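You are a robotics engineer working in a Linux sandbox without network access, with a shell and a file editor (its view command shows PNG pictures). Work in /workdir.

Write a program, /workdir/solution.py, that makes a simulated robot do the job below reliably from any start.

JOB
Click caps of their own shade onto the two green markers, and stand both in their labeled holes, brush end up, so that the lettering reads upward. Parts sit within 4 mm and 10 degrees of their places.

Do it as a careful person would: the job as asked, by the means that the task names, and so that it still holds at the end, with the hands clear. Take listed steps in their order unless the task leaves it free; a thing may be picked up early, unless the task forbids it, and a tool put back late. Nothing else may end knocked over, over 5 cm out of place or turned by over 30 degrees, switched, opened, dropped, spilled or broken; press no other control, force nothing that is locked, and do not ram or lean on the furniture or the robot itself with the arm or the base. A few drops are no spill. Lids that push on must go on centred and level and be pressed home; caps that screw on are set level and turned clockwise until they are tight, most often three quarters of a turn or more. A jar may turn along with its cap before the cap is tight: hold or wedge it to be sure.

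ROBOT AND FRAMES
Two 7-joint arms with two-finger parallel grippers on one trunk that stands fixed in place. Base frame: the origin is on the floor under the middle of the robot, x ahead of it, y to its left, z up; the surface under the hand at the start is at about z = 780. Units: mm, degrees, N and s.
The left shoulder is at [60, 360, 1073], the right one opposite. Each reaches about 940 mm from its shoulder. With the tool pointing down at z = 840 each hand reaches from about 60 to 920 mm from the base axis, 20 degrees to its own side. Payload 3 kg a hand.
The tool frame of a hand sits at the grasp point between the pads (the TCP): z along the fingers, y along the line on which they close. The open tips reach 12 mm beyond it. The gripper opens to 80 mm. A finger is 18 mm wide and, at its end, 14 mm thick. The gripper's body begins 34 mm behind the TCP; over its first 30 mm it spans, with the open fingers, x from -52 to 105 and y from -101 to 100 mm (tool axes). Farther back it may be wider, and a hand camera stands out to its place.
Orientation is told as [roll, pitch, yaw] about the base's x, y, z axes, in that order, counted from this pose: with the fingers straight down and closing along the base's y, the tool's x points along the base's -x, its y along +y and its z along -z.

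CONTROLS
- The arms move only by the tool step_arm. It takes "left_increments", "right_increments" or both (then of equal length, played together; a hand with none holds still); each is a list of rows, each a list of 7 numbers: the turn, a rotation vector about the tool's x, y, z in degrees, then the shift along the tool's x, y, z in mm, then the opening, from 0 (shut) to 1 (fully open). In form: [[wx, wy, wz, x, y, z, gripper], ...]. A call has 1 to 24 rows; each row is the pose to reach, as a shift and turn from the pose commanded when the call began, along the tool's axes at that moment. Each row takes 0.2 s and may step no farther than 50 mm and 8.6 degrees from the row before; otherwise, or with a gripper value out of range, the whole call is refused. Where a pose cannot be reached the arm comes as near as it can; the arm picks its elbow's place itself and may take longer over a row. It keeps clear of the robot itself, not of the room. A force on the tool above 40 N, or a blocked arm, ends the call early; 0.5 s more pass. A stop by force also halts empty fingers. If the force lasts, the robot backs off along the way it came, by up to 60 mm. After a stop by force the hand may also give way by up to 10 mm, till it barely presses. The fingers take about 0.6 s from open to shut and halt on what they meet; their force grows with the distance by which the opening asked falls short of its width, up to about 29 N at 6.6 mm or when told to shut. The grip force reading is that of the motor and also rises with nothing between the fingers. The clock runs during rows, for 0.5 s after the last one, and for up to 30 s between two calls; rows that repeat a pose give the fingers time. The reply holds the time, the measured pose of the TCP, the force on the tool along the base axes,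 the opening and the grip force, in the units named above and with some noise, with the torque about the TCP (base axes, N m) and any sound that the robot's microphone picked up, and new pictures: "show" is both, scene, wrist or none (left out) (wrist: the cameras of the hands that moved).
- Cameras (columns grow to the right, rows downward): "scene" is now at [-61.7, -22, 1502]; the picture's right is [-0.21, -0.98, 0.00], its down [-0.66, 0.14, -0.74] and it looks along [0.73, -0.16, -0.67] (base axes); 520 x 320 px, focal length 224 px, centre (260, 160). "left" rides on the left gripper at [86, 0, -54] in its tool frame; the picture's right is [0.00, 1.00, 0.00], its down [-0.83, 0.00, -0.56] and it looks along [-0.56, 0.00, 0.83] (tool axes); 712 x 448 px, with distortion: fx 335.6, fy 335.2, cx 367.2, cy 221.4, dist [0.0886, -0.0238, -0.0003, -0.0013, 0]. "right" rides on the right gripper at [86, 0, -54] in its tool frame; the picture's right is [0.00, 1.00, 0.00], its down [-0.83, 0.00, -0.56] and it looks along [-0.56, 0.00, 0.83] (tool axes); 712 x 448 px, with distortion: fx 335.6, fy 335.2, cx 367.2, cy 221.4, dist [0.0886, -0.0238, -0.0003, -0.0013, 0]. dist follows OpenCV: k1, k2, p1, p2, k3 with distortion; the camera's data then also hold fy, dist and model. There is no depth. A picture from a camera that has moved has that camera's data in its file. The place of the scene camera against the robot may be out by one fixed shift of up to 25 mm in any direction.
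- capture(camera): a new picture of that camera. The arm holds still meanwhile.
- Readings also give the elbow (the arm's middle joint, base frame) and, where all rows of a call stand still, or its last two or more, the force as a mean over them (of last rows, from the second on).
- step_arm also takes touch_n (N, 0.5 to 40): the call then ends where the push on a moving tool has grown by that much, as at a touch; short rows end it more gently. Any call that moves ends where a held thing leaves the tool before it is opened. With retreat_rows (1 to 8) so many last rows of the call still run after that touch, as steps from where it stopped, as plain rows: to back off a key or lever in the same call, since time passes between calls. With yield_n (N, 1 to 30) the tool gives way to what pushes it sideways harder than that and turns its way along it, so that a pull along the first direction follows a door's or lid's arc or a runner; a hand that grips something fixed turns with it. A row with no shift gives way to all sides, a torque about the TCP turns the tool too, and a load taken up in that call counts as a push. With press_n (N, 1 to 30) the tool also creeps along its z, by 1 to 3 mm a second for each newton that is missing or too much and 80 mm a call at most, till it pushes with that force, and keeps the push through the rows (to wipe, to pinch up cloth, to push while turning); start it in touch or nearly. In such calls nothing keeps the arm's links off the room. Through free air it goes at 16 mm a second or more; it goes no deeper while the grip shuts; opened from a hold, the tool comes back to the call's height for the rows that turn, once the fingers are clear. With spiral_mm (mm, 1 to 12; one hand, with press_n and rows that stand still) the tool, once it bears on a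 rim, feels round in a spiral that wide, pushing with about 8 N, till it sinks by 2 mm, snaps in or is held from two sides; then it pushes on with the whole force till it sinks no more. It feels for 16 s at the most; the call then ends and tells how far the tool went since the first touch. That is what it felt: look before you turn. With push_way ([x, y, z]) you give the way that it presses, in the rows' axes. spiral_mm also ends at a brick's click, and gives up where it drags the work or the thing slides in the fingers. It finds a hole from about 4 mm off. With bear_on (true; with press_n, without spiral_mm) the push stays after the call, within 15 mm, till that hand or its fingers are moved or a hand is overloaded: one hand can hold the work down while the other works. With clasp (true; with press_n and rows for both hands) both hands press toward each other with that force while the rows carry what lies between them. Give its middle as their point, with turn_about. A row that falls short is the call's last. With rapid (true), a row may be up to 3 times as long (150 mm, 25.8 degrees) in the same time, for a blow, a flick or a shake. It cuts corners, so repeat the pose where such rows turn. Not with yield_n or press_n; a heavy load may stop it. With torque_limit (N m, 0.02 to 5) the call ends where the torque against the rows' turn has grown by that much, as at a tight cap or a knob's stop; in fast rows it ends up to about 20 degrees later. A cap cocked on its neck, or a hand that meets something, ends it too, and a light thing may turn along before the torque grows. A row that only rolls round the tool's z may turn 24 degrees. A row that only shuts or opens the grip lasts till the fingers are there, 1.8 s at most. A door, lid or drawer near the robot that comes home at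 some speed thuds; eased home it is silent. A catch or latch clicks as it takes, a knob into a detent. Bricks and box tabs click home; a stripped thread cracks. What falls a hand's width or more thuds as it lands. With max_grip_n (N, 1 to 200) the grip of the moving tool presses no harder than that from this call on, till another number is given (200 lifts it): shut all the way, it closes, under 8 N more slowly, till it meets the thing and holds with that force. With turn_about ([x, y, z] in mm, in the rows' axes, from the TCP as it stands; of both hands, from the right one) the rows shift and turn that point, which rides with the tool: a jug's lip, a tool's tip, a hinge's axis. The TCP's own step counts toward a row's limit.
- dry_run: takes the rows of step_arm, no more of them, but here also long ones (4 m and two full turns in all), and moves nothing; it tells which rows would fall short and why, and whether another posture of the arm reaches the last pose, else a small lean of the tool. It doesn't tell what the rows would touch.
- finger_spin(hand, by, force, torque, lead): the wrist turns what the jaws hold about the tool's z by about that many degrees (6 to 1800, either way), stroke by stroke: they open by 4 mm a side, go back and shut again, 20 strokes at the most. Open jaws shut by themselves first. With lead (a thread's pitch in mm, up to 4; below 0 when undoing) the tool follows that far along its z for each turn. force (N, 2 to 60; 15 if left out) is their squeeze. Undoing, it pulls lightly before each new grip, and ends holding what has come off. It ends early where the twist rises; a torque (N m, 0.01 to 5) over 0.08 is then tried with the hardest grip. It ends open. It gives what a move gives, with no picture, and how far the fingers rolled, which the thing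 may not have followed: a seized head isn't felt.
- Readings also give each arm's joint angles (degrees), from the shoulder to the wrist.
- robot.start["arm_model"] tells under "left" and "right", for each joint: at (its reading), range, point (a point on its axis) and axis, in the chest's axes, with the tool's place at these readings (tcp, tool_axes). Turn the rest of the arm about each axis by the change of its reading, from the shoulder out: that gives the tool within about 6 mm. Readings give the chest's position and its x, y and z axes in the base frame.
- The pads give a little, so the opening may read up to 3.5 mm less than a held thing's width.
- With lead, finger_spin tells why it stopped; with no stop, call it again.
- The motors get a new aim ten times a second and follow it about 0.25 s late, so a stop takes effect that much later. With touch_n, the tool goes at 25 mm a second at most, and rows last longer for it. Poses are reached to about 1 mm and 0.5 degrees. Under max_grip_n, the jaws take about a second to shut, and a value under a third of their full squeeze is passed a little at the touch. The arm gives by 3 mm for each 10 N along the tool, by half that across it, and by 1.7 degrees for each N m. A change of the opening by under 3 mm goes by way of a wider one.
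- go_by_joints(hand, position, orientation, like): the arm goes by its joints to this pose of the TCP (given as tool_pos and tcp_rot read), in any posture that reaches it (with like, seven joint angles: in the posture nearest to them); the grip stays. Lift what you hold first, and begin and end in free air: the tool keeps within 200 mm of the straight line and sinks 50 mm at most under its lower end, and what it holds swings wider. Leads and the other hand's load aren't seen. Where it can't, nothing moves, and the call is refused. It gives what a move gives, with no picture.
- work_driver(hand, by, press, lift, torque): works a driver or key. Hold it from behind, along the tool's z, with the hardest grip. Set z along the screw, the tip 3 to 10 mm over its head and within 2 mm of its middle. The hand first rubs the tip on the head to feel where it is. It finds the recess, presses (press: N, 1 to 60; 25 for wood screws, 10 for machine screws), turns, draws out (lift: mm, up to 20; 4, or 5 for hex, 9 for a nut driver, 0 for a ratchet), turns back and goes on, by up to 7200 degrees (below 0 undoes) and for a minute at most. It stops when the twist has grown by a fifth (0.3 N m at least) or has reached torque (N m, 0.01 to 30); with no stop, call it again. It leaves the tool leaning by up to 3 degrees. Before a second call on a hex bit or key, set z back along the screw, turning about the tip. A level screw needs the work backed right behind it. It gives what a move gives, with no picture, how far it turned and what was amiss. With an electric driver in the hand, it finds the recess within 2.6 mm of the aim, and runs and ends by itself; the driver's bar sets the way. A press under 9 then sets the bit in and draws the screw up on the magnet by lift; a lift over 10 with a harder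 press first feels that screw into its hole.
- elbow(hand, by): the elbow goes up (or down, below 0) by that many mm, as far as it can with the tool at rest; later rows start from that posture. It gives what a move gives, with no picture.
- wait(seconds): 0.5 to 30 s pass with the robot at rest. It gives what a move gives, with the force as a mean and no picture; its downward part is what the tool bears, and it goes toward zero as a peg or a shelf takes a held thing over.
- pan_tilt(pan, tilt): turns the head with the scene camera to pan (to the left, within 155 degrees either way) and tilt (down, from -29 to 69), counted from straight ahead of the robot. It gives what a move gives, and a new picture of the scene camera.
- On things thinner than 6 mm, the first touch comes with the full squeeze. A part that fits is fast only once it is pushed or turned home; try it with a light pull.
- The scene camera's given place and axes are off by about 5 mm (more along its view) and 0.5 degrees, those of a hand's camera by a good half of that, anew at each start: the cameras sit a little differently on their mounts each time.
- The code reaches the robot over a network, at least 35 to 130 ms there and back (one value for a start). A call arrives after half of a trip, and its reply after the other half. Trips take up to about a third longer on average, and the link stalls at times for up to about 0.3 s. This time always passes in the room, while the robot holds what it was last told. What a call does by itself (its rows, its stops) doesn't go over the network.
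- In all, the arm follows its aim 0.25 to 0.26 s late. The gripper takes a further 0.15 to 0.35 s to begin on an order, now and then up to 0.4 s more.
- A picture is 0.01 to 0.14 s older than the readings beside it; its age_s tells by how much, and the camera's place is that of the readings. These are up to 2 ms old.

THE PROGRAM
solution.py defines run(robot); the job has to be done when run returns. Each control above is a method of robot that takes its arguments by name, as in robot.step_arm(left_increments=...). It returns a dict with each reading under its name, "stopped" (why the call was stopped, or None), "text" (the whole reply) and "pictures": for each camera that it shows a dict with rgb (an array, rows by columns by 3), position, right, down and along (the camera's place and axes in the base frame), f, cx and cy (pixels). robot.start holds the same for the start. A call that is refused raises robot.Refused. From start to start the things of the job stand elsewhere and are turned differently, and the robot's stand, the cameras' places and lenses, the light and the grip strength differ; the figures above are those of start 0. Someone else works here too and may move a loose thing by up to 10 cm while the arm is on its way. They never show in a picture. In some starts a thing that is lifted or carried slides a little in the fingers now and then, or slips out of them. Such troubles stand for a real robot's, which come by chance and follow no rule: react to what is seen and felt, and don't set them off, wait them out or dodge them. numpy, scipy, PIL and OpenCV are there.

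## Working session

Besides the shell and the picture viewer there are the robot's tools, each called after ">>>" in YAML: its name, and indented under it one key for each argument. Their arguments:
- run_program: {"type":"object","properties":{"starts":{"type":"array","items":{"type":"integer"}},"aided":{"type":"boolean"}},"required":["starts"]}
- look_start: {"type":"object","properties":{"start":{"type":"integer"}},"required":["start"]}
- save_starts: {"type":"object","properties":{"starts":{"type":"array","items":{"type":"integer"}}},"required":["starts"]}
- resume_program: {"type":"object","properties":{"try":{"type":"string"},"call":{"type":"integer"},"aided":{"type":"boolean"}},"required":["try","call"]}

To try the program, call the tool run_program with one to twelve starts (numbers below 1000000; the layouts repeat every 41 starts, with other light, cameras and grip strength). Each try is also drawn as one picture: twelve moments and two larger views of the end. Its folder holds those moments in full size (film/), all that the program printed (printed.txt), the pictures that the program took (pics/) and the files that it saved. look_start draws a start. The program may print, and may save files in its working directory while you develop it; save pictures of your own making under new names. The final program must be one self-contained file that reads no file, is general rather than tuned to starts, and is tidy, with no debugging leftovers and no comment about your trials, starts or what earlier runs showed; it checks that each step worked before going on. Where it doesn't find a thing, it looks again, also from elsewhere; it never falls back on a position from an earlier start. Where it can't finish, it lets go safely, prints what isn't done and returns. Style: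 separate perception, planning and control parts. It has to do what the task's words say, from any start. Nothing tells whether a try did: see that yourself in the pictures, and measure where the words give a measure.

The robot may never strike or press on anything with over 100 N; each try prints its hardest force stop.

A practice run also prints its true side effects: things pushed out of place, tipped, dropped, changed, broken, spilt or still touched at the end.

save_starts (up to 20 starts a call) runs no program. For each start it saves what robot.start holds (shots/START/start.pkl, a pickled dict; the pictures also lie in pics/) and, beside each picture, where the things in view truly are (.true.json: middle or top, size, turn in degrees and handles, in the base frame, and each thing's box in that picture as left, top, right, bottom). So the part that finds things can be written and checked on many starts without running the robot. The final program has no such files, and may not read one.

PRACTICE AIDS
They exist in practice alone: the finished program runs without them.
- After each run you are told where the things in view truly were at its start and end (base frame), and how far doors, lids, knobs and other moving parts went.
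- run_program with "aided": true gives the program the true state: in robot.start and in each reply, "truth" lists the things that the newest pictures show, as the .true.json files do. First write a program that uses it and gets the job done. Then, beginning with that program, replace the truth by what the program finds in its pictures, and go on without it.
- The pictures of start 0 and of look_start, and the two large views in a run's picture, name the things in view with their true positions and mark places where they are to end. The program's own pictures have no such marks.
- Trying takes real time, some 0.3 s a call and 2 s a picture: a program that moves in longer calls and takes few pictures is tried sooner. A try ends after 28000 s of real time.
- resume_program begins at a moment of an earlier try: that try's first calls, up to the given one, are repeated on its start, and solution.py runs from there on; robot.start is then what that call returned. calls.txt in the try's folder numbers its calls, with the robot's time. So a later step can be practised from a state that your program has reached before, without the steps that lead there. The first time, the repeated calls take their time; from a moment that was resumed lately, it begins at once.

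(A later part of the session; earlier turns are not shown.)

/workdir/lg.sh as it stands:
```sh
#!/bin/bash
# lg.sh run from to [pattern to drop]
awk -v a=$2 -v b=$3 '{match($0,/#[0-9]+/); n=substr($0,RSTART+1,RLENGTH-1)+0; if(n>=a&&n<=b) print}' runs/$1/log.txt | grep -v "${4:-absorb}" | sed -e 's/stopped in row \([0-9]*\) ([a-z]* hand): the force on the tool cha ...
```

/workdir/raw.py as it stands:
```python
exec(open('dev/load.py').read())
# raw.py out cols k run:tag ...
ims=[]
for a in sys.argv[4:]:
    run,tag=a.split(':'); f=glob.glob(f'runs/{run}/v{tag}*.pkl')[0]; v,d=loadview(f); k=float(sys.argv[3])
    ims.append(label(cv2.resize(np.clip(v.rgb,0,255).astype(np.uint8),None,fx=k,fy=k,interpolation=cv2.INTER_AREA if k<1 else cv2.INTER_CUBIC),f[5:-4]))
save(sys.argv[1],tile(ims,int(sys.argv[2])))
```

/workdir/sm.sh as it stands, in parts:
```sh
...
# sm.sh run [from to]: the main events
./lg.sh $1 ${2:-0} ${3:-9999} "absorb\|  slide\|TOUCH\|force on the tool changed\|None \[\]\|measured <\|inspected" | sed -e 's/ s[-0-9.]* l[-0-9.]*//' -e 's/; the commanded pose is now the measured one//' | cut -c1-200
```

>>> run_program:
  starts: [10,5,8,9,13,14,17,18]
  aided: true

```text
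start 10: the program ran to its end; ended at 1363 s after 642 calls; force stops 0; side effects: none; picture: runs/025_start10/film.png
truly, at the start (base frame, mm): light green marker middle [647.0, -204.0, 790.0], turned 175.0 degrees; dark green marker middle [801.0, 174.0, 786.0], turned -113.0 degrees; light green brush tip cap middle [659.0, 75.0, 787.0], turned 63.0 degrees; light green fine tip cap middle [819.0, 200.0, 787.0], turned 84.0 degrees; dark green brush tip cap middle [674.0, 163.0, 797.0], turned -77.0 degrees; spray button middle [680.0, 525.0, 892.0], slid to -0.0 (shut 0.0, open 6.0); grid paper pad middle [639.0, -114.0, 782.0], turned -75.0 degrees; stamp cleaner spray middle [680.0, 525.0, 830.0], turned -90.0 degrees; white card panel middle [698.0, -345.0, 780.0]; turtle card strip middle [625.0, -84.0, 784.0]; stamp scrubber middle [675.0, 390.0, 786.0], turned -88.0 degrees; wooden marker stand middle [660.0, 262.0, 803.0], turned -90.0 degrees; square punch lever middle [904.0, -350.0, 833.0], turned to -0.0 degrees (shut 0.0, open 20.0); green card strip middle [690.0, -460.0, 780.0]; star stamp middle [795.0, 455.0, 789.0], turned -70.0 degrees; flower stamp middle [800.0, 375.0, 789.0], turned -100.0 degrees
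truly, at the end (base frame, mm): light green marker middle [498.0, 2.0, 787.0], turned -90.0 degrees; dark green marker middle [519.0, 196.0, 787.0], turned -180.0 degrees; light green fine tip cap middle [522.0, 72.0, 787.0], turned 90.0 degrees; dark green brush tip cap middle [519.0, 149.0, 787.0], turned 104.0 degrees; dark green fine tip cap middle [519.0, 273.0, 787.0], turned 0.0 degrees; stamp cleaner spray middle [680.0, 525.0, 830.0], turned -90.0 degrees; stamp scrubber middle [675.0, 390.0, 786.0], turned -88.0 degrees; green card strip middle [690.0, -460.0, 780.0]; wooden marker stand middle [660.0, 262.0, 803.0], turned -90.0 degrees; white card panel middle [698.0, -345.0, 780.0]; dotted embossing plate middle [675.0, -625.0, 783.0], turned -88.0 degrees; star stamp middle [795.0, 455.0, 789.0], turned -70.0 degrees; flower stamp middle [800.0, 375.0, 789.0], turned -100.0 degrees; gift box lid middle [675.0, 690.0, 816.0], turned -84.0 degrees; gift box middle [675.0, 690.0, 800.0], turned -84.0 degrees; thanks stamp middle [795.0, 285.0, 789.0], turned -82.0 degrees
truly, parts that move: spray button slides from 0 (shut) to 6 (open) mm: -0 at the start, -0 to -0 on the way, -0 at the end; square punch lever turns from 0 (shut) to 20 (open) degrees: -0 at the start, -0 to -0 on the way, -0 at the end; turtle stamp case lid turns from 0 (shut) to 178 (open) degrees: -0 at the start, -0 to -0 on the way, -0 at the end; square punch ram slides from 0 (shut) to 8 (open) mm: -0 at the start, -0 to -0 on the way, -0 at the end
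Setback: something slipped out of the left hand
Setback: something slipped out of the left hand
Setback: something slipped out of the left hand
Setback: the cap needs a new grip
Setback: something slipped out of the left hand
Setback: something slipped out of the left hand
Setback: the cap does not stay on this end
Setback: the cap needs a new grip
Setback: something slipped out of the left hand
Setback: something slipped out of the left hand
Setback: something slipped out of the left hand
Setback: something slipped out of the left hand
Not done: the dark green marker does not stand capped in its hole.
Not done: the light green marker does not stand capped in its hole.

start 5: the program ran to its end; ended at 743 s after 357 calls; force stops 0; side effects: none; picture: runs/025_start5/film.png
truly, at the start (base frame, mm): light green marker middle [626.0, -296.0, 790.0], turned 157.0 degrees; dark green marker middle [661.0, -13.0, 786.0], turned -127.0 degrees; light green brush tip cap middle [723.0, -33.0, 787.0], turned 45.0 degrees; light green fine tip cap middle [720.0, 47.0, 787.0], turned 84.0 degrees; dark green brush tip cap middle [535.0, 8.0, 797.0], turned -92.0 degrees; spray button middle [580.0, 375.0, 892.0], slid to -0.0 (shut 0.0, open 6.0); grid paper pad middle [646.0, -208.0, 782.0], turned -92.0 degrees; stamp scrubber middle [575.0, 240.0, 786.0], turned -88.0 degrees; wooden marker stand middle [560.0, 112.0, 803.0], turned -90.0 degrees; stamp cleaner spray middle [580.0, 375.0, 830.0], turned -90.0 degrees; turtle card strip middle [642.0, -175.0, 784.0]; flower stamp middle [700.0, 225.0, 789.0], turned -100.0 degrees; thanks stamp middle [695.0, 135.0, 789.0], turned -82.0 degrees; star stamp middle [695.0, 305.0, 789.0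], turned -70.0 degrees; white card panel middle [598.0, -495.0, 780.0]; dark green fine tip cap middle [600.0, 33.0, 787.0], turned 53.0 degrees
truly, at the end (base frame, mm): light green marker middle [559.0, 92.0, 884.0], turned 179.0 degrees; dark green marker middle [560.0, 133.0, 884.0], turned -176.0 degrees; light green brush tip cap middle [559.0, 92.0, 931.0], turned -1.0 degrees; dark green brush tip cap middle [560.0, 133.0, 931.0], turned -177.0 degrees; stamp cleaner spray middle [580.0, 375.0, 830.0], turned -90.0 degrees; gift box lid middle [575.0, 540.0, 816.0], turned -84.0 degrees; gift box middle [575.0, 540.0, 800.0], turned -84.0 degrees; white card panel middle [598.0, -495.0, 780.0]; stamp scrubber middle [575.0, 240.0, 786.0], turned -88.0 degrees; green card strip middle [590.0, -610.0, 780.0]; star stamp middle [695.0, 305.0, 789.0], turned -70.0 degrees; dark green fine tip cap middle [560.0, 133.0, 807.0], turned 4.0 degrees; grid paper pad middle [646.0, -208.0, 782.0], turned -92.0 degrees; wooden marker stand middle [560.0, 112.0, 803.0], turned -90.0 degrees; turtle card strip middle [642.0, -175.0, 784.0]; flower stamp middle [700.0, 225.0, 789.0], turned -100.0 degrees
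truly, parts that move: spray button slides from 0 (shut) to 6 (open) mm: -0 at the start, -0 to -0 on the way, -0 at the end; turtle stamp case lid turns from 0 (shut) to 178 (open) degrees: -0 at the start, -0 to -0 on the way, -0 at the end; square punch lever turns from 0 (shut) to 20 (open) degrees: -0 at the start, -0 to -0 on the way, -0 at the end; square punch ram slides from 0 (shut) to 8 (open) mm: -0 at the start, -0 to -0 on the way, -0 at the end; stamp press lid turns from 0 (shut) to 178 (open) degrees: -0 at the start, -0 to -0 on the way, -0 at the end
Setback: something slipped out of the left hand

start 8: the program ran to its end; ended at 638 s after 313 calls; force stops 0; side effects: none; picture: runs/025_start8/film.png
truly, at the start (base frame, mm): light green marker middle [632.0, -231.0, 790.0], turned 174.0 degrees; dark green marker middle [724.0, 88.0, 786.0], turned -129.0 degrees; light green brush tip cap middle [649.0, 48.0, 787.0], turned 62.0 degrees; light green fine tip cap middle [795.0, 108.0, 787.0], turned 66.0 degrees; dark green brush tip cap middle [599.0, 113.0, 797.0], turned -93.0 degrees; wooden marker stand middle [610.0, 212.0, 803.0], turned -90.0 degrees; turtle card strip middle [612.0, -110.0, 784.0]; grid paper pad middle [626.0, -141.0, 782.0], turned -76.0 degrees; spray button middle [630.0, 475.0, 892.0], slid to -0.0 (shut 0.0, open 6.0); stamp scrubber middle [625.0, 340.0, 786.0], turned -88.0 degrees; dark green fine tip cap middle [664.0, 137.0, 787.0], turned 51.0 degrees; thanks stamp middle [745.0, 235.0, 789.0], turned -82.0 degrees; stamp cleaner spray middle [630.0, 475.0, 830.0], turned -90.0 degrees; flower stamp middle [750.0, 325.0, 789.0], turned -100.0 degrees; turtle stamp middle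 [844.0, -29.0, 789.0], turned -40.0 degrees; white card panel middle [648.0, -395.0, 780.0]
truly, at the end (base frame, mm): light green marker middle [611.0, 193.0, 884.0], turned -180.0 degrees; dark green marker middle [610.0, 233.0, 884.0], turned -180.0 degrees; light green brush tip cap middle [611.0, 193.0, 931.0], turned 0.0 degrees; dark green brush tip cap middle [610.0, 233.0, 931.0], turned 180.0 degrees; stamp cleaner spray middle [630.0, 475.0, 830.0], turned -90.0 degrees; stamp scrubber middle [625.0, 340.0, 786.0], turned -88.0 degrees; white card panel middle [648.0, -395.0, 780.0]; green card strip middle [640.0, -510.0, 780.0]; dark green fine tip cap middle [610.0, 233.0, 807.0], turned 0.0 degrees; wooden marker stand middle [610.0, 212.0, 803.0], turned -90.0 degrees; gift box lid middle [625.0, 640.0, 816.0], turned -84.0 degrees; gift box middle [625.0, 640.0, 800.0], turned -84.0 degrees; star stamp middle [745.0, 405.0, 789.0], turned -70.0 degrees; flower stamp middle [750.0, 325.0, 789.0], turned -100.0 degrees; dotted embossing plate middle [625.0, -675.0, 783.0], turned -88.0 degrees; grid paper pad middle [627.0, -141.0, 782.0], turned -76.0 degrees
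truly, parts that move: spray button slides from 0 (shut) to 6 (open) mm: -0 at the start, -0 to -0 on the way, -0 at the end; turtle stamp case lid turns from 0 (shut) to 178 (open) degrees: -0 at the start, -0 to -0 on the way, -0 at the end; square punch lever turns from 0 (shut) to 20 (open) degrees: -0 at the start, -0 to -0 on the way, -0 at the end

start 9: the program ran to its end; ended at 681 s after 334 calls; force stops 0; side effects: none; picture: runs/025_start9/film.png
truly, at the start (base frame, mm): light green marker middle [487.0, -183.0, 790.0], turned 174.0 degrees; dark green marker middle [621.0, 128.0, 786.0], turned -126.0 degrees; light green brush tip cap middle [505.0, 97.0, 787.0], turned 62.0 degrees; light green fine tip cap middle [572.0, 239.0, 787.0], turned 87.0 degrees; dark green brush tip cap middle [495.0, 145.0, 797.0], turned -90.0 degrees; turtle stamp case lid middle [789.0, -129.0, 794.0], turned to -0.0 degrees (shut 0.0, open 178.0); turtle stamp case middle [789.0, -124.0, 784.0], turned -92.0 degrees; square punch lever middle [754.0, -350.0, 833.0], turned to -0.0 degrees (shut 0.0, open 20.0); wooden marker stand middle [510.0, 262.0, 803.0], turned -90.0 degrees; turtle stamp middle [744.0, 21.0, 789.0], turned -40.0 degrees; spray button middle [530.0, 525.0, 892.0], slid to -0.0 (shut 0.0, open 6.0); square punch ram middle [728.0, -350.0, 814.0], slid to -0.0 (shut 0.0, open 8.0); grid paper pad middle [481.0, -93.0, 782.0], turned -76.0 degrees; stamp scrubber middle [525.0, 390.0, 786.0], turned -88.0 degrees; square punch middle [755.0, -350.0, 803.0], turned -90.0 degrees; pink card offcut middle [855.0, -275.0, 780.0]
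truly, at the end (base frame, mm): light green marker middle [511.0, 242.0, 884.0], turned -178.0 degrees; dark green marker middle [510.0, 283.0, 884.0], turned 176.0 degrees; light green brush tip cap middle [511.0, 242.0, 931.0], turned 2.0 degrees; dark green brush tip cap middle [510.0, 283.0, 931.0], turned -94.0 degrees; stamp cleaner spray middle [530.0, 525.0, 830.0], turned -90.0 degrees; stamp scrubber middle [525.0, 390.0, 786.0], turned -88.0 degrees; dark green fine tip cap middle [510.0, 283.0, 807.0], turned -4.0 degrees; green card strip middle [540.0, -460.0, 780.0]; wooden marker stand middle [510.0, 262.0, 803.0], turned -90.0 degrees; white card panel middle [548.0, -345.0, 780.0]; dotted embossing plate middle [525.0, -625.0, 783.0], turned -88.0 degrees; star stamp middle [645.0, 455.0, 789.0], turned -70.0 degrees; flower stamp middle [650.0, 375.0, 789.0], turned -100.0 degrees; gift box lid middle [525.0, 690.0, 816.0], turned -84.0 degrees; gift box middle [525.0, 690.0, 800.0], turned -84.0 degrees; thanks stamp middle [645.0, 285.0, 789.0], turned -82.0 degrees
truly, parts that move: turtle stamp case lid turns from 0 (shut) to 178 (open) degrees: -0 at the start, -0 to -0 on the way, -0 at the end; square punch lever turns from 0 (shut) to 20 (open) degrees: -0 at the start, -0 to -0 on the way, -0 at the end; spray button slides from 0 (shut) to 6 (open) mm: -0 at the start, -0 to -0 on the way, -0 at the end; square punch ram slides from 0 (shut) to 8 (open) mm: -0 at the start, -0 to -0 on the way, -0 at the end; embossing machine crank turns from 0 (shut) to 360 (open) degrees: -0 at the start, -0 to -0 on the way, -0 at the end

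start 13: the program ran to its end; ended at 980 s after 430 calls; force stops 0; side effects: none; picture: runs/025_start13/film.png
truly, at the start (base frame, mm): light green marker middle [564.0, -304.0, 790.0], turned 141.0 degrees; dark green marker middle [651.0, -16.0, 786.0], turned -129.0 degrees; light green brush tip cap middle [729.0, -78.0, 787.0], turned 29.0 degrees; light green fine tip cap middle [715.0, 13.0, 787.0], turned 64.0 degrees; dark green brush tip cap middle [526.0, 8.0, 797.0], turned -93.0 degrees; grid paper pad middle [607.0, -225.0, 782.0], turned -109.0 degrees; turtle card strip middle [612.0, -192.0, 784.0]; spray button middle [580.0, 375.0, 892.0], slid to -0.0 (shut 0.0, open 6.0); wooden marker stand middle [560.0, 112.0, 803.0], turned -90.0 degrees; stamp scrubber middle [575.0, 240.0, 786.0], turned -88.0 degrees; thanks stamp middle [695.0, 135.0, 789.0], turned -82.0 degrees; dark green fine tip cap middle [591.0, 32.0, 787.0], turned 51.0 degrees; stamp cleaner spray middle [580.0, 375.0, 830.0], turned -90.0 degrees; flower stamp middle [700.0, 225.0, 789.0], turned -100.0 degrees; white card panel middle [598.0, -495.0, 780.0]; star stamp middle [695.0, 305.0, 789.0], turned -70.0 degrees
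truly, at the end (base frame, mm): light green marker middle [525.0, 93.0, 874.0], turned 180.0 degrees; dark green marker middle [436.0, 26.0, 787.0], turned -91.0 degrees; light green brush tip cap middle [525.0, 93.0, 921.0], turned 0.0 degrees; light green fine tip cap middle [525.0, 93.0, 797.0], turned 180.0 degrees; dark green brush tip cap middle [482.0, 26.0, 787.0], turned -91.0 degrees; stamp cleaner spray middle [580.0, 375.0, 830.0], turned -90.0 degrees; gift box lid middle [575.0, 540.0, 816.0], turned -84.0 degrees; gift box middle [575.0, 540.0, 800.0], turned -84.0 degrees; white card panel middle [598.0, -495.0, 780.0]; stamp scrubber middle [575.0, 240.0, 786.0], turned -88.0 degrees; green card strip middle [590.0, -610.0, 780.0]; grid paper pad middle [607.0, -225.0, 782.0], turned -109.0 degrees; star stamp middle [695.0, 305.0, 789.0], turned -70.0 degrees; turtle card strip middle [612.0, -192.0, 784.0]; wooden marker stand middle [560.0, 112.0, 803.0], turned -90.0 degrees; flower stamp middle [700.0, 225.0, 789.0], turned -100.0 degrees
truly, parts that move: spray button slides from 0 (shut) to 6 (open) mm: -0 at the start, -0 to -0 on the way, -0 at the end; turtle stamp case lid turns from 0 (shut) to 178 (open) degrees: -0 at the start, -0 to -0 on the way, -0 at the end; square punch lever turns from 0 (shut) to 20 (open) degrees: -0 at the start, -0 to -0 on the way, -0 at the end; square punch ram slides from 0 (shut) to 8 (open) mm: -0 at the start, -0 to -0 on the way, -0 at the end; stamp press lid turns from 0 (shut) to 178 (open) degrees: -0 at the start, -0 to -0 on the way, -0 at the end
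Setback: the stand is no longer where it was
Setback: the stand is no longer where it was
Setback: the stand is no longer where it was
Setback: the stand is no longer where it was
Setback: the stand is no longer where it was
Setback: the stand is no longer where it was
Setback: the stand is no longer where it was
Setback: the stand is no longer where it was
Setback: the stand is no longer where it was
Setback: the stand is no longer where it was
Setback: the stand is no longer where it was
Setback: the stand is no longer where it was
Setback: the stand is no longer where it was
Setback: the stand is no longer where it was
Setback: the stand is no longer where it was
Setback: the stand is no longer where it was
Not done: the dark green marker does not stand capped in its hole.

start 14: the program ran to its end; ended at 1049 s after 454 calls; force stops 0; side effects: marker dark/cap on the floor; picture: runs/025_start14/film.png
truly, at the start (base frame, mm): light green marker middle [593.0, -152.0, 790.0], turned 148.0 degrees; dark green marker middle [716.0, 182.0, 786.0], turned -125.0 degrees; light green brush tip cap middle [731.0, 92.0, 787.0], turned 36.0 degrees; light green fine tip cap middle [757.0, 250.0, 787.0], turned 37.0 degrees; dark green brush tip cap middle [589.0, 198.0, 797.0], turned -89.0 degrees; spray button middle [630.0, 575.0, 892.0], slid to -0.0 (shut 0.0, open 6.0); wooden marker stand middle [610.0, 312.0, 803.0], turned -90.0 degrees; stamp scrubber middle [625.0, 440.0, 786.0], turned -88.0 degrees; stamp cleaner spray middle [630.0, 575.0, 830.0], turned -90.0 degrees; flower stamp middle [750.0, 425.0, 789.0], turned -100.0 degrees; thanks stamp middle [745.0, 335.0, 789.0], turned -82.0 degrees; star stamp middle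 [745.0, 505.0, 789.0], turned -70.0 degrees; dark green fine tip cap middle [653.0, 226.0, 787.0], turned 55.0 degrees; turtle card strip middle [628.0, -35.0, 784.0]; grid paper pad middle [627.0, -68.0, 782.0], turned -102.0 degrees; gift box lid middle [625.0, 740.0, 816.0], turned -84.0 degrees
truly, at the end (base frame, mm): light green marker middle [611.0, 293.0, 884.0], turned -180.0 degrees; dark green marker middle [484.0, 193.0, 786.0], turned -90.0 degrees; light green brush tip cap middle [611.0, 293.0, 931.0], turned 0.0 degrees; light green fine tip cap middle [611.0, 293.0, 807.0], turned -180.0 degrees; wooden marker stand middle [610.0, 312.0, 803.0], turned -90.0 degrees; stamp scrubber middle [625.0, 440.0, 786.0], turned -88.0 degrees; green card strip middle [640.0, -410.0, 780.0]; stamp cleaner spray middle [630.0, 575.0, 830.0], turned -90.0 degrees; dotted embossing plate middle [625.0, -575.0, 783.0], turned -88.0 degrees; white card panel middle [648.0, -295.0, 780.0]; dark green fine tip cap middle [408.0, 193.0, 787.0], turned 90.0 degrees; flower stamp middle [750.0, 425.0, 789.0], turned -100.0 degrees; thanks stamp middle [745.0, 335.0, 789.0], turned -82.0 degrees; small white card middle [760.0, -565.0, 780.0]; gift box lid middle [625.0, 740.0, 816.0], turned -84.0 degrees; gift box middle [625.0, 740.0, 800.0], turned -84.0 degrees
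truly, parts that move: spray button slides from 0 (shut) to 6 (open) mm: -0 at the start, -0 to -0 on the way, -0 at the end; square punch lever turns from 0 (shut) to 20 (open) degrees: -0 at the start, -0 to -0 on the way, -0 at the end; turtle stamp case lid turns from 0 (shut) to 178 (open) degrees: -0 at the start, -0 to -0 on the way, -0 at the end; square punch ram slides from 0 (shut) to 8 (open) mm: -0 at the start, -0 to -0 on the way, -0 at the end
Setback: something slipped out of the right hand
Not found: a dark green cap
Not done: the dark green marker does not stand capped in its hole.

start 17: the program ran to its end; ended at 1008 s after 482 calls; force stops 0; side effects: none; picture: runs/025_start17/film.png
truly, at the start (base frame, mm): light green marker middle [624.0, -204.0, 790.0], turned 139.0 degrees; dark green marker middle [787.0, 85.0, 786.0], turned -126.0 degrees; light green brush tip cap middle [800.0, 13.0, 787.0], turned 27.0 degrees; light green fine tip cap middle [803.0, 135.0, 787.0], turned 43.0 degrees; dark green brush tip cap middle [661.0, 103.0, 797.0], turned -91.0 degrees; grid paper pad middle [672.0, -128.0, 782.0], turned -111.0 degrees; turtle card strip middle [678.0, -95.0, 784.0]; white card panel middle [698.0, -395.0, 780.0]; spray button middle [680.0, 475.0, 892.0], slid to -0.0 (shut 0.0, open 6.0); wooden marker stand middle [660.0, 212.0, 803.0], turned -90.0 degrees; stamp scrubber middle [675.0, 340.0, 786.0], turned -88.0 degrees; green card strip middle [690.0, -510.0, 780.0]; stamp cleaner spray middle [680.0, 475.0, 830.0], turned -90.0 degrees; square punch lever middle [904.0, -400.0, 833.0], turned to -0.0 degrees (shut 0.0, open 20.0); turtle stamp middle [894.0, -29.0, 789.0],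 turned -40.0 degrees; turtle stamp case lid middle [939.0, -179.0, 794.0], turned to -0.0 degrees (shut 0.0, open 178.0)
truly, at the end (base frame, mm): light green marker middle [660.0, 193.0, 884.0], turned 180.0 degrees; dark green marker middle [660.0, 233.0, 884.0], turned -180.0 degrees; light green brush tip cap middle [660.0, 193.0, 931.0], turned 90.0 degrees; dark green brush tip cap middle [660.0, 233.0, 931.0], turned -180.0 degrees; stamp cleaner spray middle [680.0, 475.0, 830.0], turned -90.0 degrees; stamp scrubber middle [675.0, 340.0, 786.0], turned -88.0 degrees; white card panel middle [698.0, -395.0, 780.0]; green card strip middle [690.0, -510.0, 780.0]; dark green fine tip cap middle [660.0, 233.0, 807.0], turned 0.0 degrees; wooden marker stand middle [660.0, 212.0, 803.0], turned -90.0 degrees; gift box lid middle [675.0, 640.0, 816.0], turned -84.0 degrees; gift box middle [675.0, 640.0, 800.0], turned -84.0 degrees; star stamp middle [795.0, 405.0, 789.0], turned -70.0 degrees; flower stamp middle [800.0, 325.0, 789.0], turned -100.0 degrees; dotted embossing plate middle [675.0, -675.0, 783.0], turned -88.0 degrees; thanks stamp middle [795.0, 235.0, 789.0], turned -82.0 degrees
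truly, parts that move: spray button slides from 0 (shut) to 6 (open) mm: -0 at the start, -0 to -0 on the way, -0 at the end; square punch lever turns from 0 (shut) to 20 (open) degrees: -0 at the start, -0 to -0 on the way, -0 at the end; turtle stamp case lid turns from 0 (shut) to 178 (open) degrees: -0 at the start, -0 to -0 on the way, -0 at the end; square punch ram slides from 0 (shut) to 8 (open) mm: -0 at the start, -0 to -0 on the way, -0 at the end
Setback: something slipped out of the right hand
Setback: something slipped out of the left hand
Setback: something slipped out of the left hand
Setback: something slipped out of the left hand
Setback: something slipped out of the left hand

start 18: the program ran to its end; ended at 656 s after 325 calls; force stops 0; side effects: none; picture: runs/025_start18/film.png
truly, at the start (base frame, mm): light green marker middle [533.0, -304.0, 790.0], turned 166.0 degrees; dark green marker middle [603.0, 50.0, 786.0], turned -120.0 degrees; light green brush tip cap middle [588.0, -30.0, 787.0], turned 54.0 degrees; light green fine tip cap middle [682.0, 63.0, 787.0], turned 46.0 degrees; dark green brush tip cap middle [476.0, 54.0, 797.0], turned -84.0 degrees; wooden marker stand middle [510.0, 162.0, 803.0], turned -90.0 degrees; spray button middle [530.0, 425.0, 892.0], slid to -0.0 (shut 0.0, open 6.0); stamp scrubber middle [525.0, 290.0, 786.0], turned -88.0 degrees; dark green fine tip cap middle [537.0, 88.0, 787.0], turned 60.0 degrees; thanks stamp middle [645.0, 185.0, 789.0], turned -82.0 degrees; stamp cleaner spray middle [530.0, 425.0, 830.0], turned -90.0 degrees; flower stamp middle [650.0, 275.0, 789.0], turned -100.0 degrees; star stamp middle [645.0, 355.0, 789.0], turned -70.0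 degrees; grid paper pad middle [540.0, -214.0, 782.0], turned -83.0 degrees; square punch lever middle [754.0, -450.0, 833.0], turned to -0.0 degrees (shut 0.0, open 20.0); turtle card strip middle [530.0, -182.0, 784.0]
truly, at the end (base frame, mm): light green marker middle [510.0, 143.0, 884.0], turned -180.0 degrees; dark green marker middle [510.0, 182.0, 884.0], turned -180.0 degrees; light green brush tip cap middle [510.0, 143.0, 931.0], turned 0.0 degrees; dark green brush tip cap middle [510.0, 182.0, 931.0], turned -180.0 degrees; stamp cleaner spray middle [530.0, 425.0, 830.0], turned -90.0 degrees; white card panel middle [548.0, -445.0, 780.0]; gift box lid middle [525.0, 590.0, 816.0], turned -84.0 degrees; stamp scrubber middle [525.0, 290.0, 786.0], turned -88.0 degrees; gift box middle [525.0, 590.0, 800.0], turned -84.0 degrees; green card strip middle [540.0, -560.0, 780.0]; dark green fine tip cap middle [510.0, 182.0, 807.0], turned 0.0 degrees; grid paper pad middle [540.0, -214.0, 782.0], turned -83.0 degrees; wooden marker stand middle [510.0, 162.0, 803.0], turned -90.0 degrees; star stamp middle [645.0, 355.0, 789.0], turned -70.0 degrees; turtle card strip middle [530.0, -182.0, 784.0]; flower stamp middle [650.0, 275.0, 789.0], turned -100.0 degrees
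truly, parts that move: spray button slides from 0 (shut) to 6 (open) mm: -0 at the start, -0 to -0 on the way, -0 at the end; square punch lever turns from 0 (shut) to 20 (open) degrees: -0 at the start, -0 to -0 on the way, -0 at the end; turtle stamp case lid turns from 0 (shut) to 178 (open) degrees: -0 at the start, -0 to -0 on the way, -0 at the end; square punch ram slides from 0 (shut) to 8 (open) mm: -0 at the start, -0 to -0 on the way, -0 at the end
```

```bash
cd /workdir && ./lg.sh 025_start13 235 320 "  slide\|fit_held" | cut -c1-230 | head -48
```

```text
[458s #235] absorb v235_left_inspect_stand <dark stand [560.5 111.7 826. ] h90 c[] s0.98 l0.00> missing []
[458s #235] pick left <light marker [ 385.5 -148.9 786.8] h180 c[-1, 1] s0.83 l2.44> stand
[464s #238] absorb v238_left_inspect missing []
[476s #243] absorb v243_left_inspect <light stand [525.1 113.6 826. ] h-90 c[] s0.93 l0.00> <light marker [ 385.5 -148. 787.5] h-180 c[-1, 1] s0.87 l2.44> missing []
[476s #243] inspected <light marker [ 385.8 -147.9 786.9] h-180 c[-1, 1] s0.87 l4.01>
[492s #249] step_arm left [349.7, -148.9, 802.9] F [0.4, 0.0, 1.0] w 32.2
[495s #250] step_arm left [350.5, -147.8, 796.4] F [0.4, 0.2, -0.1] w 32.2
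[498s #252] picked <light marker [ 386. -147.4 860.5] h-180 c[-1, 1] s0.93 l4.01 grip[25.3 0. 25.7] a-149.7 b-0.0> 12.4
[498s #252] stand_up Plan
[509s #256] step_arm left [525.5, 102.3, 964.8] F [0.5, 0.3, -0.4] w 12.4
[520s #261] step_arm left [524.8, 102.6, 909.6] F [-0.1, 0.1, -0.5] w 12.4
[525s #262] step_arm left [524.2, 103.1, 894.3] F [-0.3, 0.4, 0.8] w 12.4 TOUCH []
[538s #269] inspect_stand left
[540s #271] absorb v271_left_inspect_stand missing []
[546s #273] absorb v273_left_inspect_stand missing []
[553s #275] absorb v275_left_inspect_stand missing []
[553s #275] !! SETBACK in inspect_stand the stand is no longer where it was
[559s #277] absorb v277_left_survey missing ['the stand']
[564s #279] absorb v279_left_survey <dark stand [560.6 111.8 826. ] h90 c[] s0.98 l0.00> missing []
[564s #279] inspect_stand left
[569s #281] absorb v281_left_inspect_stand missing []
[573s #283] absorb v283_left_inspect_stand missing []
[579s #285] absorb v285_left_inspect_stand missing []
[579s #285] !! SETBACK in inspect_stand the stand is no longer where it was
[585s #287] absorb v287_left_survey <dark cap [551.3 134.6 786.8] h89 c[] s0.91 l0.00> missing ['the stand']
[590s #289] absorb v289_left_survey <dark stand [560.2 111.4 826. ] h90 c[] s0.99 l0.00> missing []
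[590s #289] inspect_stand left
[595s #291] absorb v291_left_inspect_stand missing []
[600s #293] absorb v293_left_inspect_stand missing []
[607s #295] absorb v295_left_inspect_stand missing []
[607s #295] !! SETBACK in inspect_stand the stand is no longer where it was
[613s #297] absorb v297_left_survey <dark cap [551.6 134.2 786.8] h89 c[] s0.86 l0.00> missing ['the stand']
[618s #299] absorb v299_left_survey <dark stand [560.1 111.2 826. ] h90 c[] s0.99 l0.00> missing []
[618s #299] inspect_stand left
[623s #301] absorb v301_left_inspect_stand missing []
[628s #303] absorb v303_left_inspect_stand missing []
[635s #305] absorb v305_left_inspect_stand missing []
[635s #305] !! SETBACK in inspect_stand the stand is no longer where it was
[641s #307] absorb v307_left_survey <dark cap [552.5 135. 786.8] h89 c[] s0.84 l0.00> missing ['the stand']
[645s #309] absorb v309_left_survey <dark stand [560.1 111.7 826. ] h90 c[] s0.98 l0.00> missing []
[645s #309] inspect_stand left
[650s #311] absorb v311_left_inspect_stand missing []
[654s #313] absorb v313_left_inspect_stand missing []
[661s #315] absorb v315_left_inspect_stand missing []
[661s #315] !! SETBACK in inspect_stand the stand is no longer where it was
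[667s #317] absorb v317_left_survey <dark cap [552.2 135. 786.8] h88 c[] s0.87 l0.00> missing ['the stand']
[671s #319] absorb v319_left_survey <dark stand [559.8 111.3 826. ] h90 c[] s0.99 l0.00> missing []
[671s #319] inspect_stand left
```

```bash
cd /workdir && ./lg.sh 025_start14 55 100 "  slide\|fit_held" | cut -c1-200 | head -14; echo; grep -v "absorb\|  slide\|TOUCH\|inspected\|fit_held\|None \[\]\|changed by as" runs/025_start10/log.txt | sed -e 's/ s[-0-9.]* l[-0-9.]*//; s/ up-\?0.00//; s/  */ /g' | grep "picked\|SETBACK\|thud\|pushed\|bring" | cut -c1-135
```

```text
[128s #55] absorb v055_right_survey <light cap [730.5 91.5 786.8] h125 c[] s0.82 l0.00> missing ['a dark green cap']
[133s #57] absorb v057_right_survey missing ['a dark green cap']
[138s #59] absorb v059_right_survey missing ['a dark green cap']
[143s #61] absorb v061_right_survey missing ['a dark green cap']
[149s #64] absorb v064_left_survey <dark stand [610.4 311.9 826. ] h90 c[] s0.98 l0.00> <light cap [757.3 250.4 786.8] h127 c[] s0.99 l0.00> missing ['a dark green cap']
[157s #67] absorb v067_right_survey missing ['a dark green cap']
[162s #69] absorb v069_right_survey <light cap [730.5 91.5 786.8] h125 c[] s0.82 l0.00> missing ['a dark green cap']
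[168s #71] absorb v071_right_survey <light marker [ 601.9 -141.4 787.5] h58 c[] s0.81 l0.00> <light cap [757.3 250.4 786.8] h127 c[] s0.99 l0.00> missing ['a dark green cap']
[177s #74] absorb v074_left_survey missing ['a dark green cap']
[183s #76] absorb v076_left_survey missing ['a dark green cap']
[188s #79] absorb v079_right_survey missing ['a dark green cap']
[193s #81] absorb v081_right_survey missing ['a dark green cap']
[204s #85] absorb v085_left_survey <dark stand [609.7 312. 826. ] h90 c[] s0.96 l0.00> missing ['a dark green cap']
[215s #89] absorb v089_right_survey <light marker [ 600.8 -137.5 787.5] h58 c[] s0.80 l0.00> missing ['a dark green cap']

[13s #3] bring_near <dark marker [786.4 179.8 787.5] h158 c[1]>
[61s #20] picked <dark marker [786.6 179.4 860.6] h-23 up-0.02 c[-1] grip[-17.9 -0. 5. ] a-168.9 b-0.0> 12.7
[124s #49] picked <dark marker [519.8 141. 861. ] h-0 up-0.01 c[-1] grip[18.2 0. 6.4] a179.4 b-0.0> 12.7
[161s #68] picked <dark cap [675.2 162.8 871.4] h5 up-1.00 c[] grip[0.5 0. 9.8] a89.9 b-0.0> 13.7
[180s #74] !! SETBACK in click something slipped out of the left hand
[230s #95] picked <dark cap [582.9 239.6 874. ] h-7 up-1.00 c[] grip[0.2 0. 9.3] a90.0 b-0.0> 12.9
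[246s #103] !! SETBACK in measure_loads something slipped out of the left hand
[299s #125] picked <dark cap [600.3 172.2 860.8] h-114 c[] grip[-0.2 0. 7.1] a-0.1 b0.0> 13.4
[321s #137] !! SETBACK in measure_loads something slipped out of the left hand
[364s #157] picked <dark cap [505.8 30.1 872.1] h-180 up1.00 c[] grip[-0.3 0. 9.7] a-90.0 b0.0> 12.7
[385s #168] !! SETBACK in click the cap needs a new grip
[423s #186] picked <dark cap [518.8 130.8 862.7] h-90 up0.01 c[] grip[-1.2 0. 7.8] a11.5 b0.0> 12.6
[429s #189] !! SETBACK in click something slipped out of the left hand
[472s #209] picked <dark cap [522.1 140.3 861.1] h-93 c[] grip[-0.7 0. 9.3] a11.9 b0.0> 12.6
[526s #239] pushed -0/0 -0/0 -0/0 0/1 0/1 -0/1 -0/1 0/0 0/0 -1/1 -1/1 -3/0 -4/1
[610s #278] picked <light marker [ 648.7 -188.6 866.2] h-95 c[] grip[-0.1 -0. 6.9] a-0.3 b0.0> 12.7
[647s #296] picked <light cap [819.6 200.9 861.8] h-6 c[] grip[-0.5 0. 7. ] a-0.1 b0.0> 12.9
[663s #301] !! SETBACK in click something slipped out of the left hand
[709s #320] picked <light cap [657. 74.4 861.8] h-27 c[] grip[-0. -0. 6.7] a-0.2 b0.0> 13.2
[765s #351] pushed 0/0 0/0 -0/0 -0/0 -0/1 0/0 -0/0 -0/1 -0/1 -0/1 -1/1 -5/1
[778s #360] !! SETBACK in click the cap does not stay on this end
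[824s #388] pushed 1/1 0/1 0/0 -1/0 -0/1 -1/1 -1/1 0/0 0/1 0/0 0/1 -3/1 -4/1
[872s #412] picked <light cap [551.7 72.3 872.8] h146 up1.00 c[] grip[0.1 0. 9.8] a-90.1 b0.0> 13.0
[893s #423] !! SETBACK in click the cap needs a new grip
[928s #440] picked <light cap [534.6 70.4 862.2] h-0 up0.01 c[] grip[-0.5 0. 6.7] a-0.7 b0.0> 12.7
[938s #444] !! SETBACK in click something slipped out of the left hand
[976s #462] picked <light cap [517. 395.1 861. ] h162 c[] grip[0.2 0. 7.1] a-0.0 b0.0> 12.8
[1002s #476] !! SETBACK in measure_loads something slipped out of the left hand
[1010s #479] bring_near <light marker [ 512.2 -419.9 991.8] h180 up-0.01 c[1] grip[-3.3 0. 8. ] a0.5 b0.2>
[1038s #490] bring_near <light cap [493.3 206.3 786.8] h99 c[]>
[1081s #509] picked <light cap [495.1 206.3 863.4] h-81 c[] grip[ 2.3 -0. 8.7] a135.0 b57.3> 34.8
[1141s #538] picked <light marker [484.9 1.2 862.7] h0 up0.01 c[1] grip[17.7 -0. 6.5] a-0.8 b0.0> 12.6
[1185s #557] picked <light cap [520.5 70.8 861.2] h-0 c[] grip[0.1 0. 7.2] a-0.1 b0.0> 12.7
[1191s #560] !! SETBACK in click something slipped out of the left hand
[1233s #579] picked <light cap [554.4 129.8 860.9] h55 up-0.01 c[] grip[-0.4 0. 7.1] a0.4 b0.0> 12.8
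[1264s #597] !! SETBACK in measure_loads something slipped out of the left hand
[1310s #617] picked <light cap [547.9 183.6 872.3] h11 up-1.00 c[] grip[ 0.5 -0. 10.2] a89.4 b-0.0> 13.7
```

```bash
cd /workdir && export OMP_NUM_THREADS=1 && python3 raw.py v/r.png 3 0.8 025_start13:243 025_start13:257 025_start13:259 025_start13:271 025_start13:275 025_start13:287; ls runs/025_start13 | grep "v2[4-7]" | tr '\n' ' '; ./lg.sh 025_start14 40 54 "absorb\|  slide" | cut -c1-200
```

```text
v243_left_inspect.pkl v247_left_pick.pkl v258_right_stand_up.pkl v259_left_stand_up.pkl v266_right_stand_up.pkl v271_left_inspect_stand.pkl v273_left_inspect_stand.pkl v275_left_inspect_stand.pkl v277_left_survey.pkl v279_left_survey.pkl [98s #40] step_arm right [589.2, 198.1, 808.1] F [-0.2, -0.2, 0.0] w 31.6
[101s #42] picked <dark cap [590. 198.1 872.6] h4 up-1.00 c[] s0.99 l0.50 grip[ 0. -0. 9.8] a89.8 b-0.0> 13.5
[101s #42] click left
[108s #45] step_arm right [460.3, -419.6, 1000.4] F [0.9, 0.7, -0.1] w 32.0 None ['heard: thud, thud, thud, thud']
[108s #45] go_by_joints right [460.3, -419.6, 1000.4] F [0.9, 0.7, -0.1] w 32.0 None ['heard: thud, thud, thud, thud']
[108s #45] !! SETBACK in click something slipped out of the right handTraceback (most recent call last):
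  File "/workdir/raw.py", line 5, in <module>
    run,tag=a.split(':'); f=glob.glob(f'runs/{run}/v{tag}*.pkl')[0]; v,d=loadview(f); k=float(sys.argv[3])
                            ~~~~~~~~~~~~~~~~~~~~~~~~~~~~~~~~~~~~^^^
IndexError: list index out of range
```

View /workdir/v/r.png

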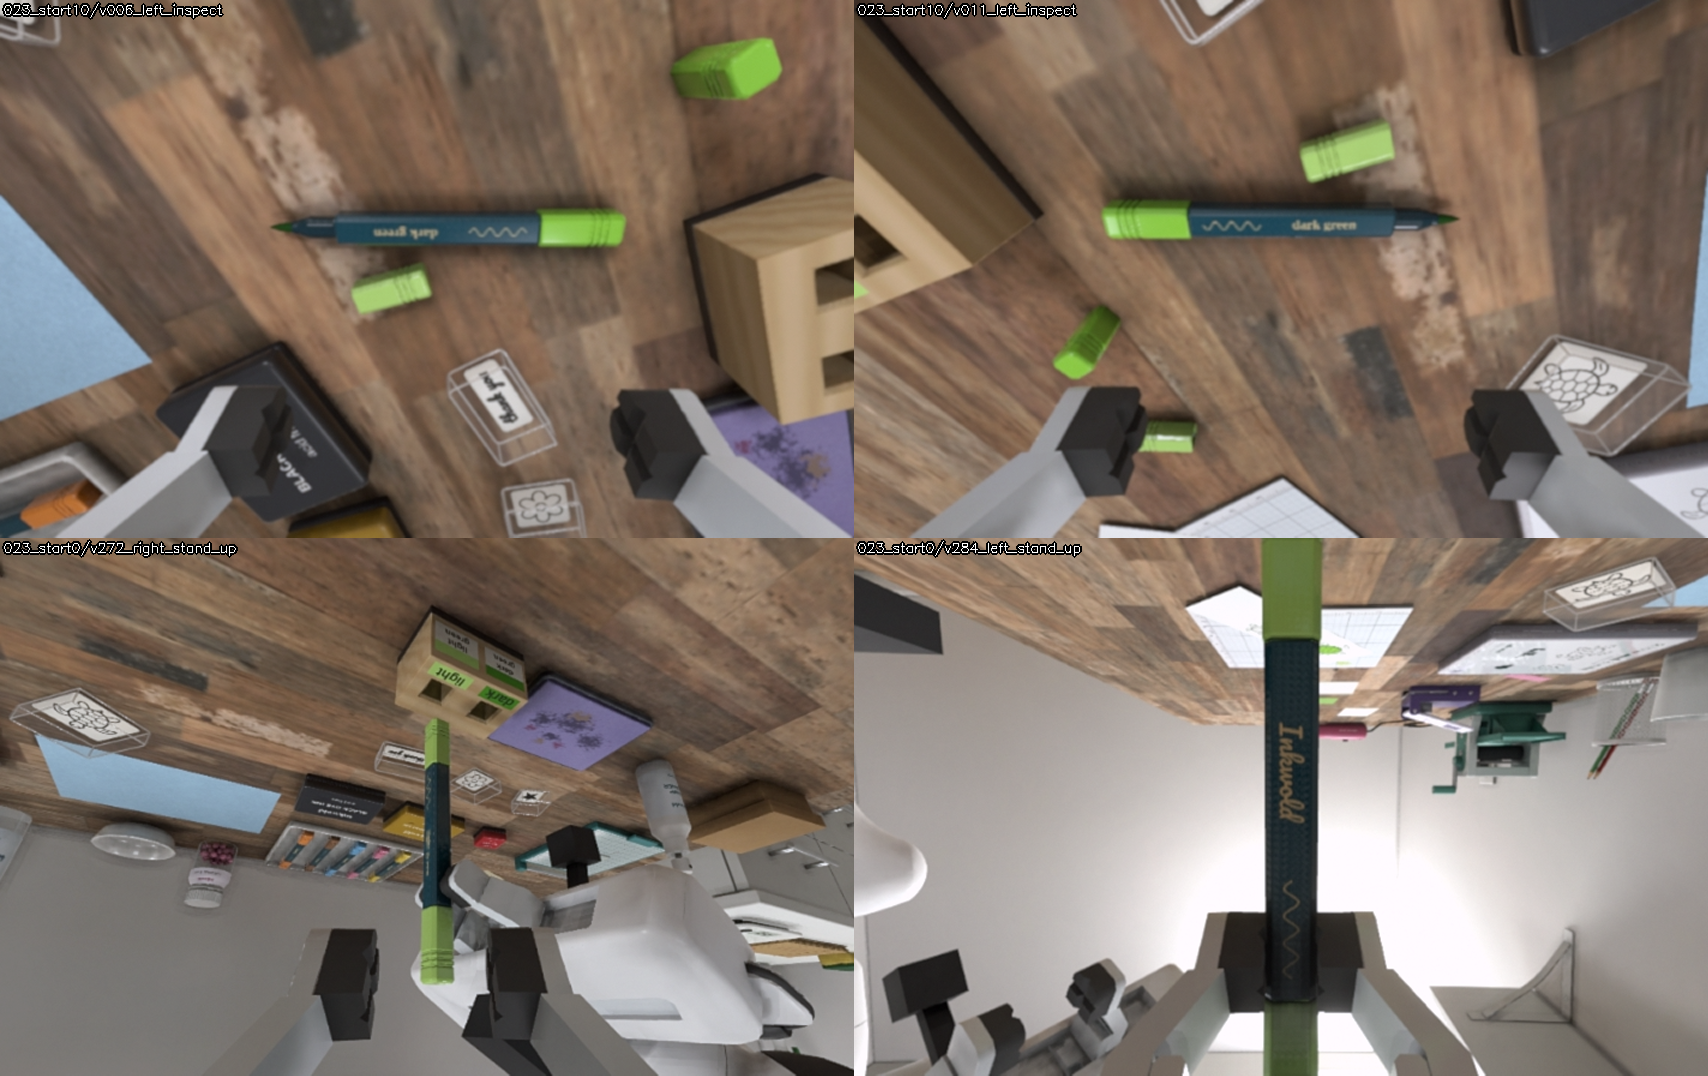

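```bash
cd /workdir && export OMP_NUM_THREADS=1 && python3 raw.py v/r.png 2 0.85 025_start13:243 025_start13:258 025_start13:271 025_start13:287
```

```text
(no output)
```

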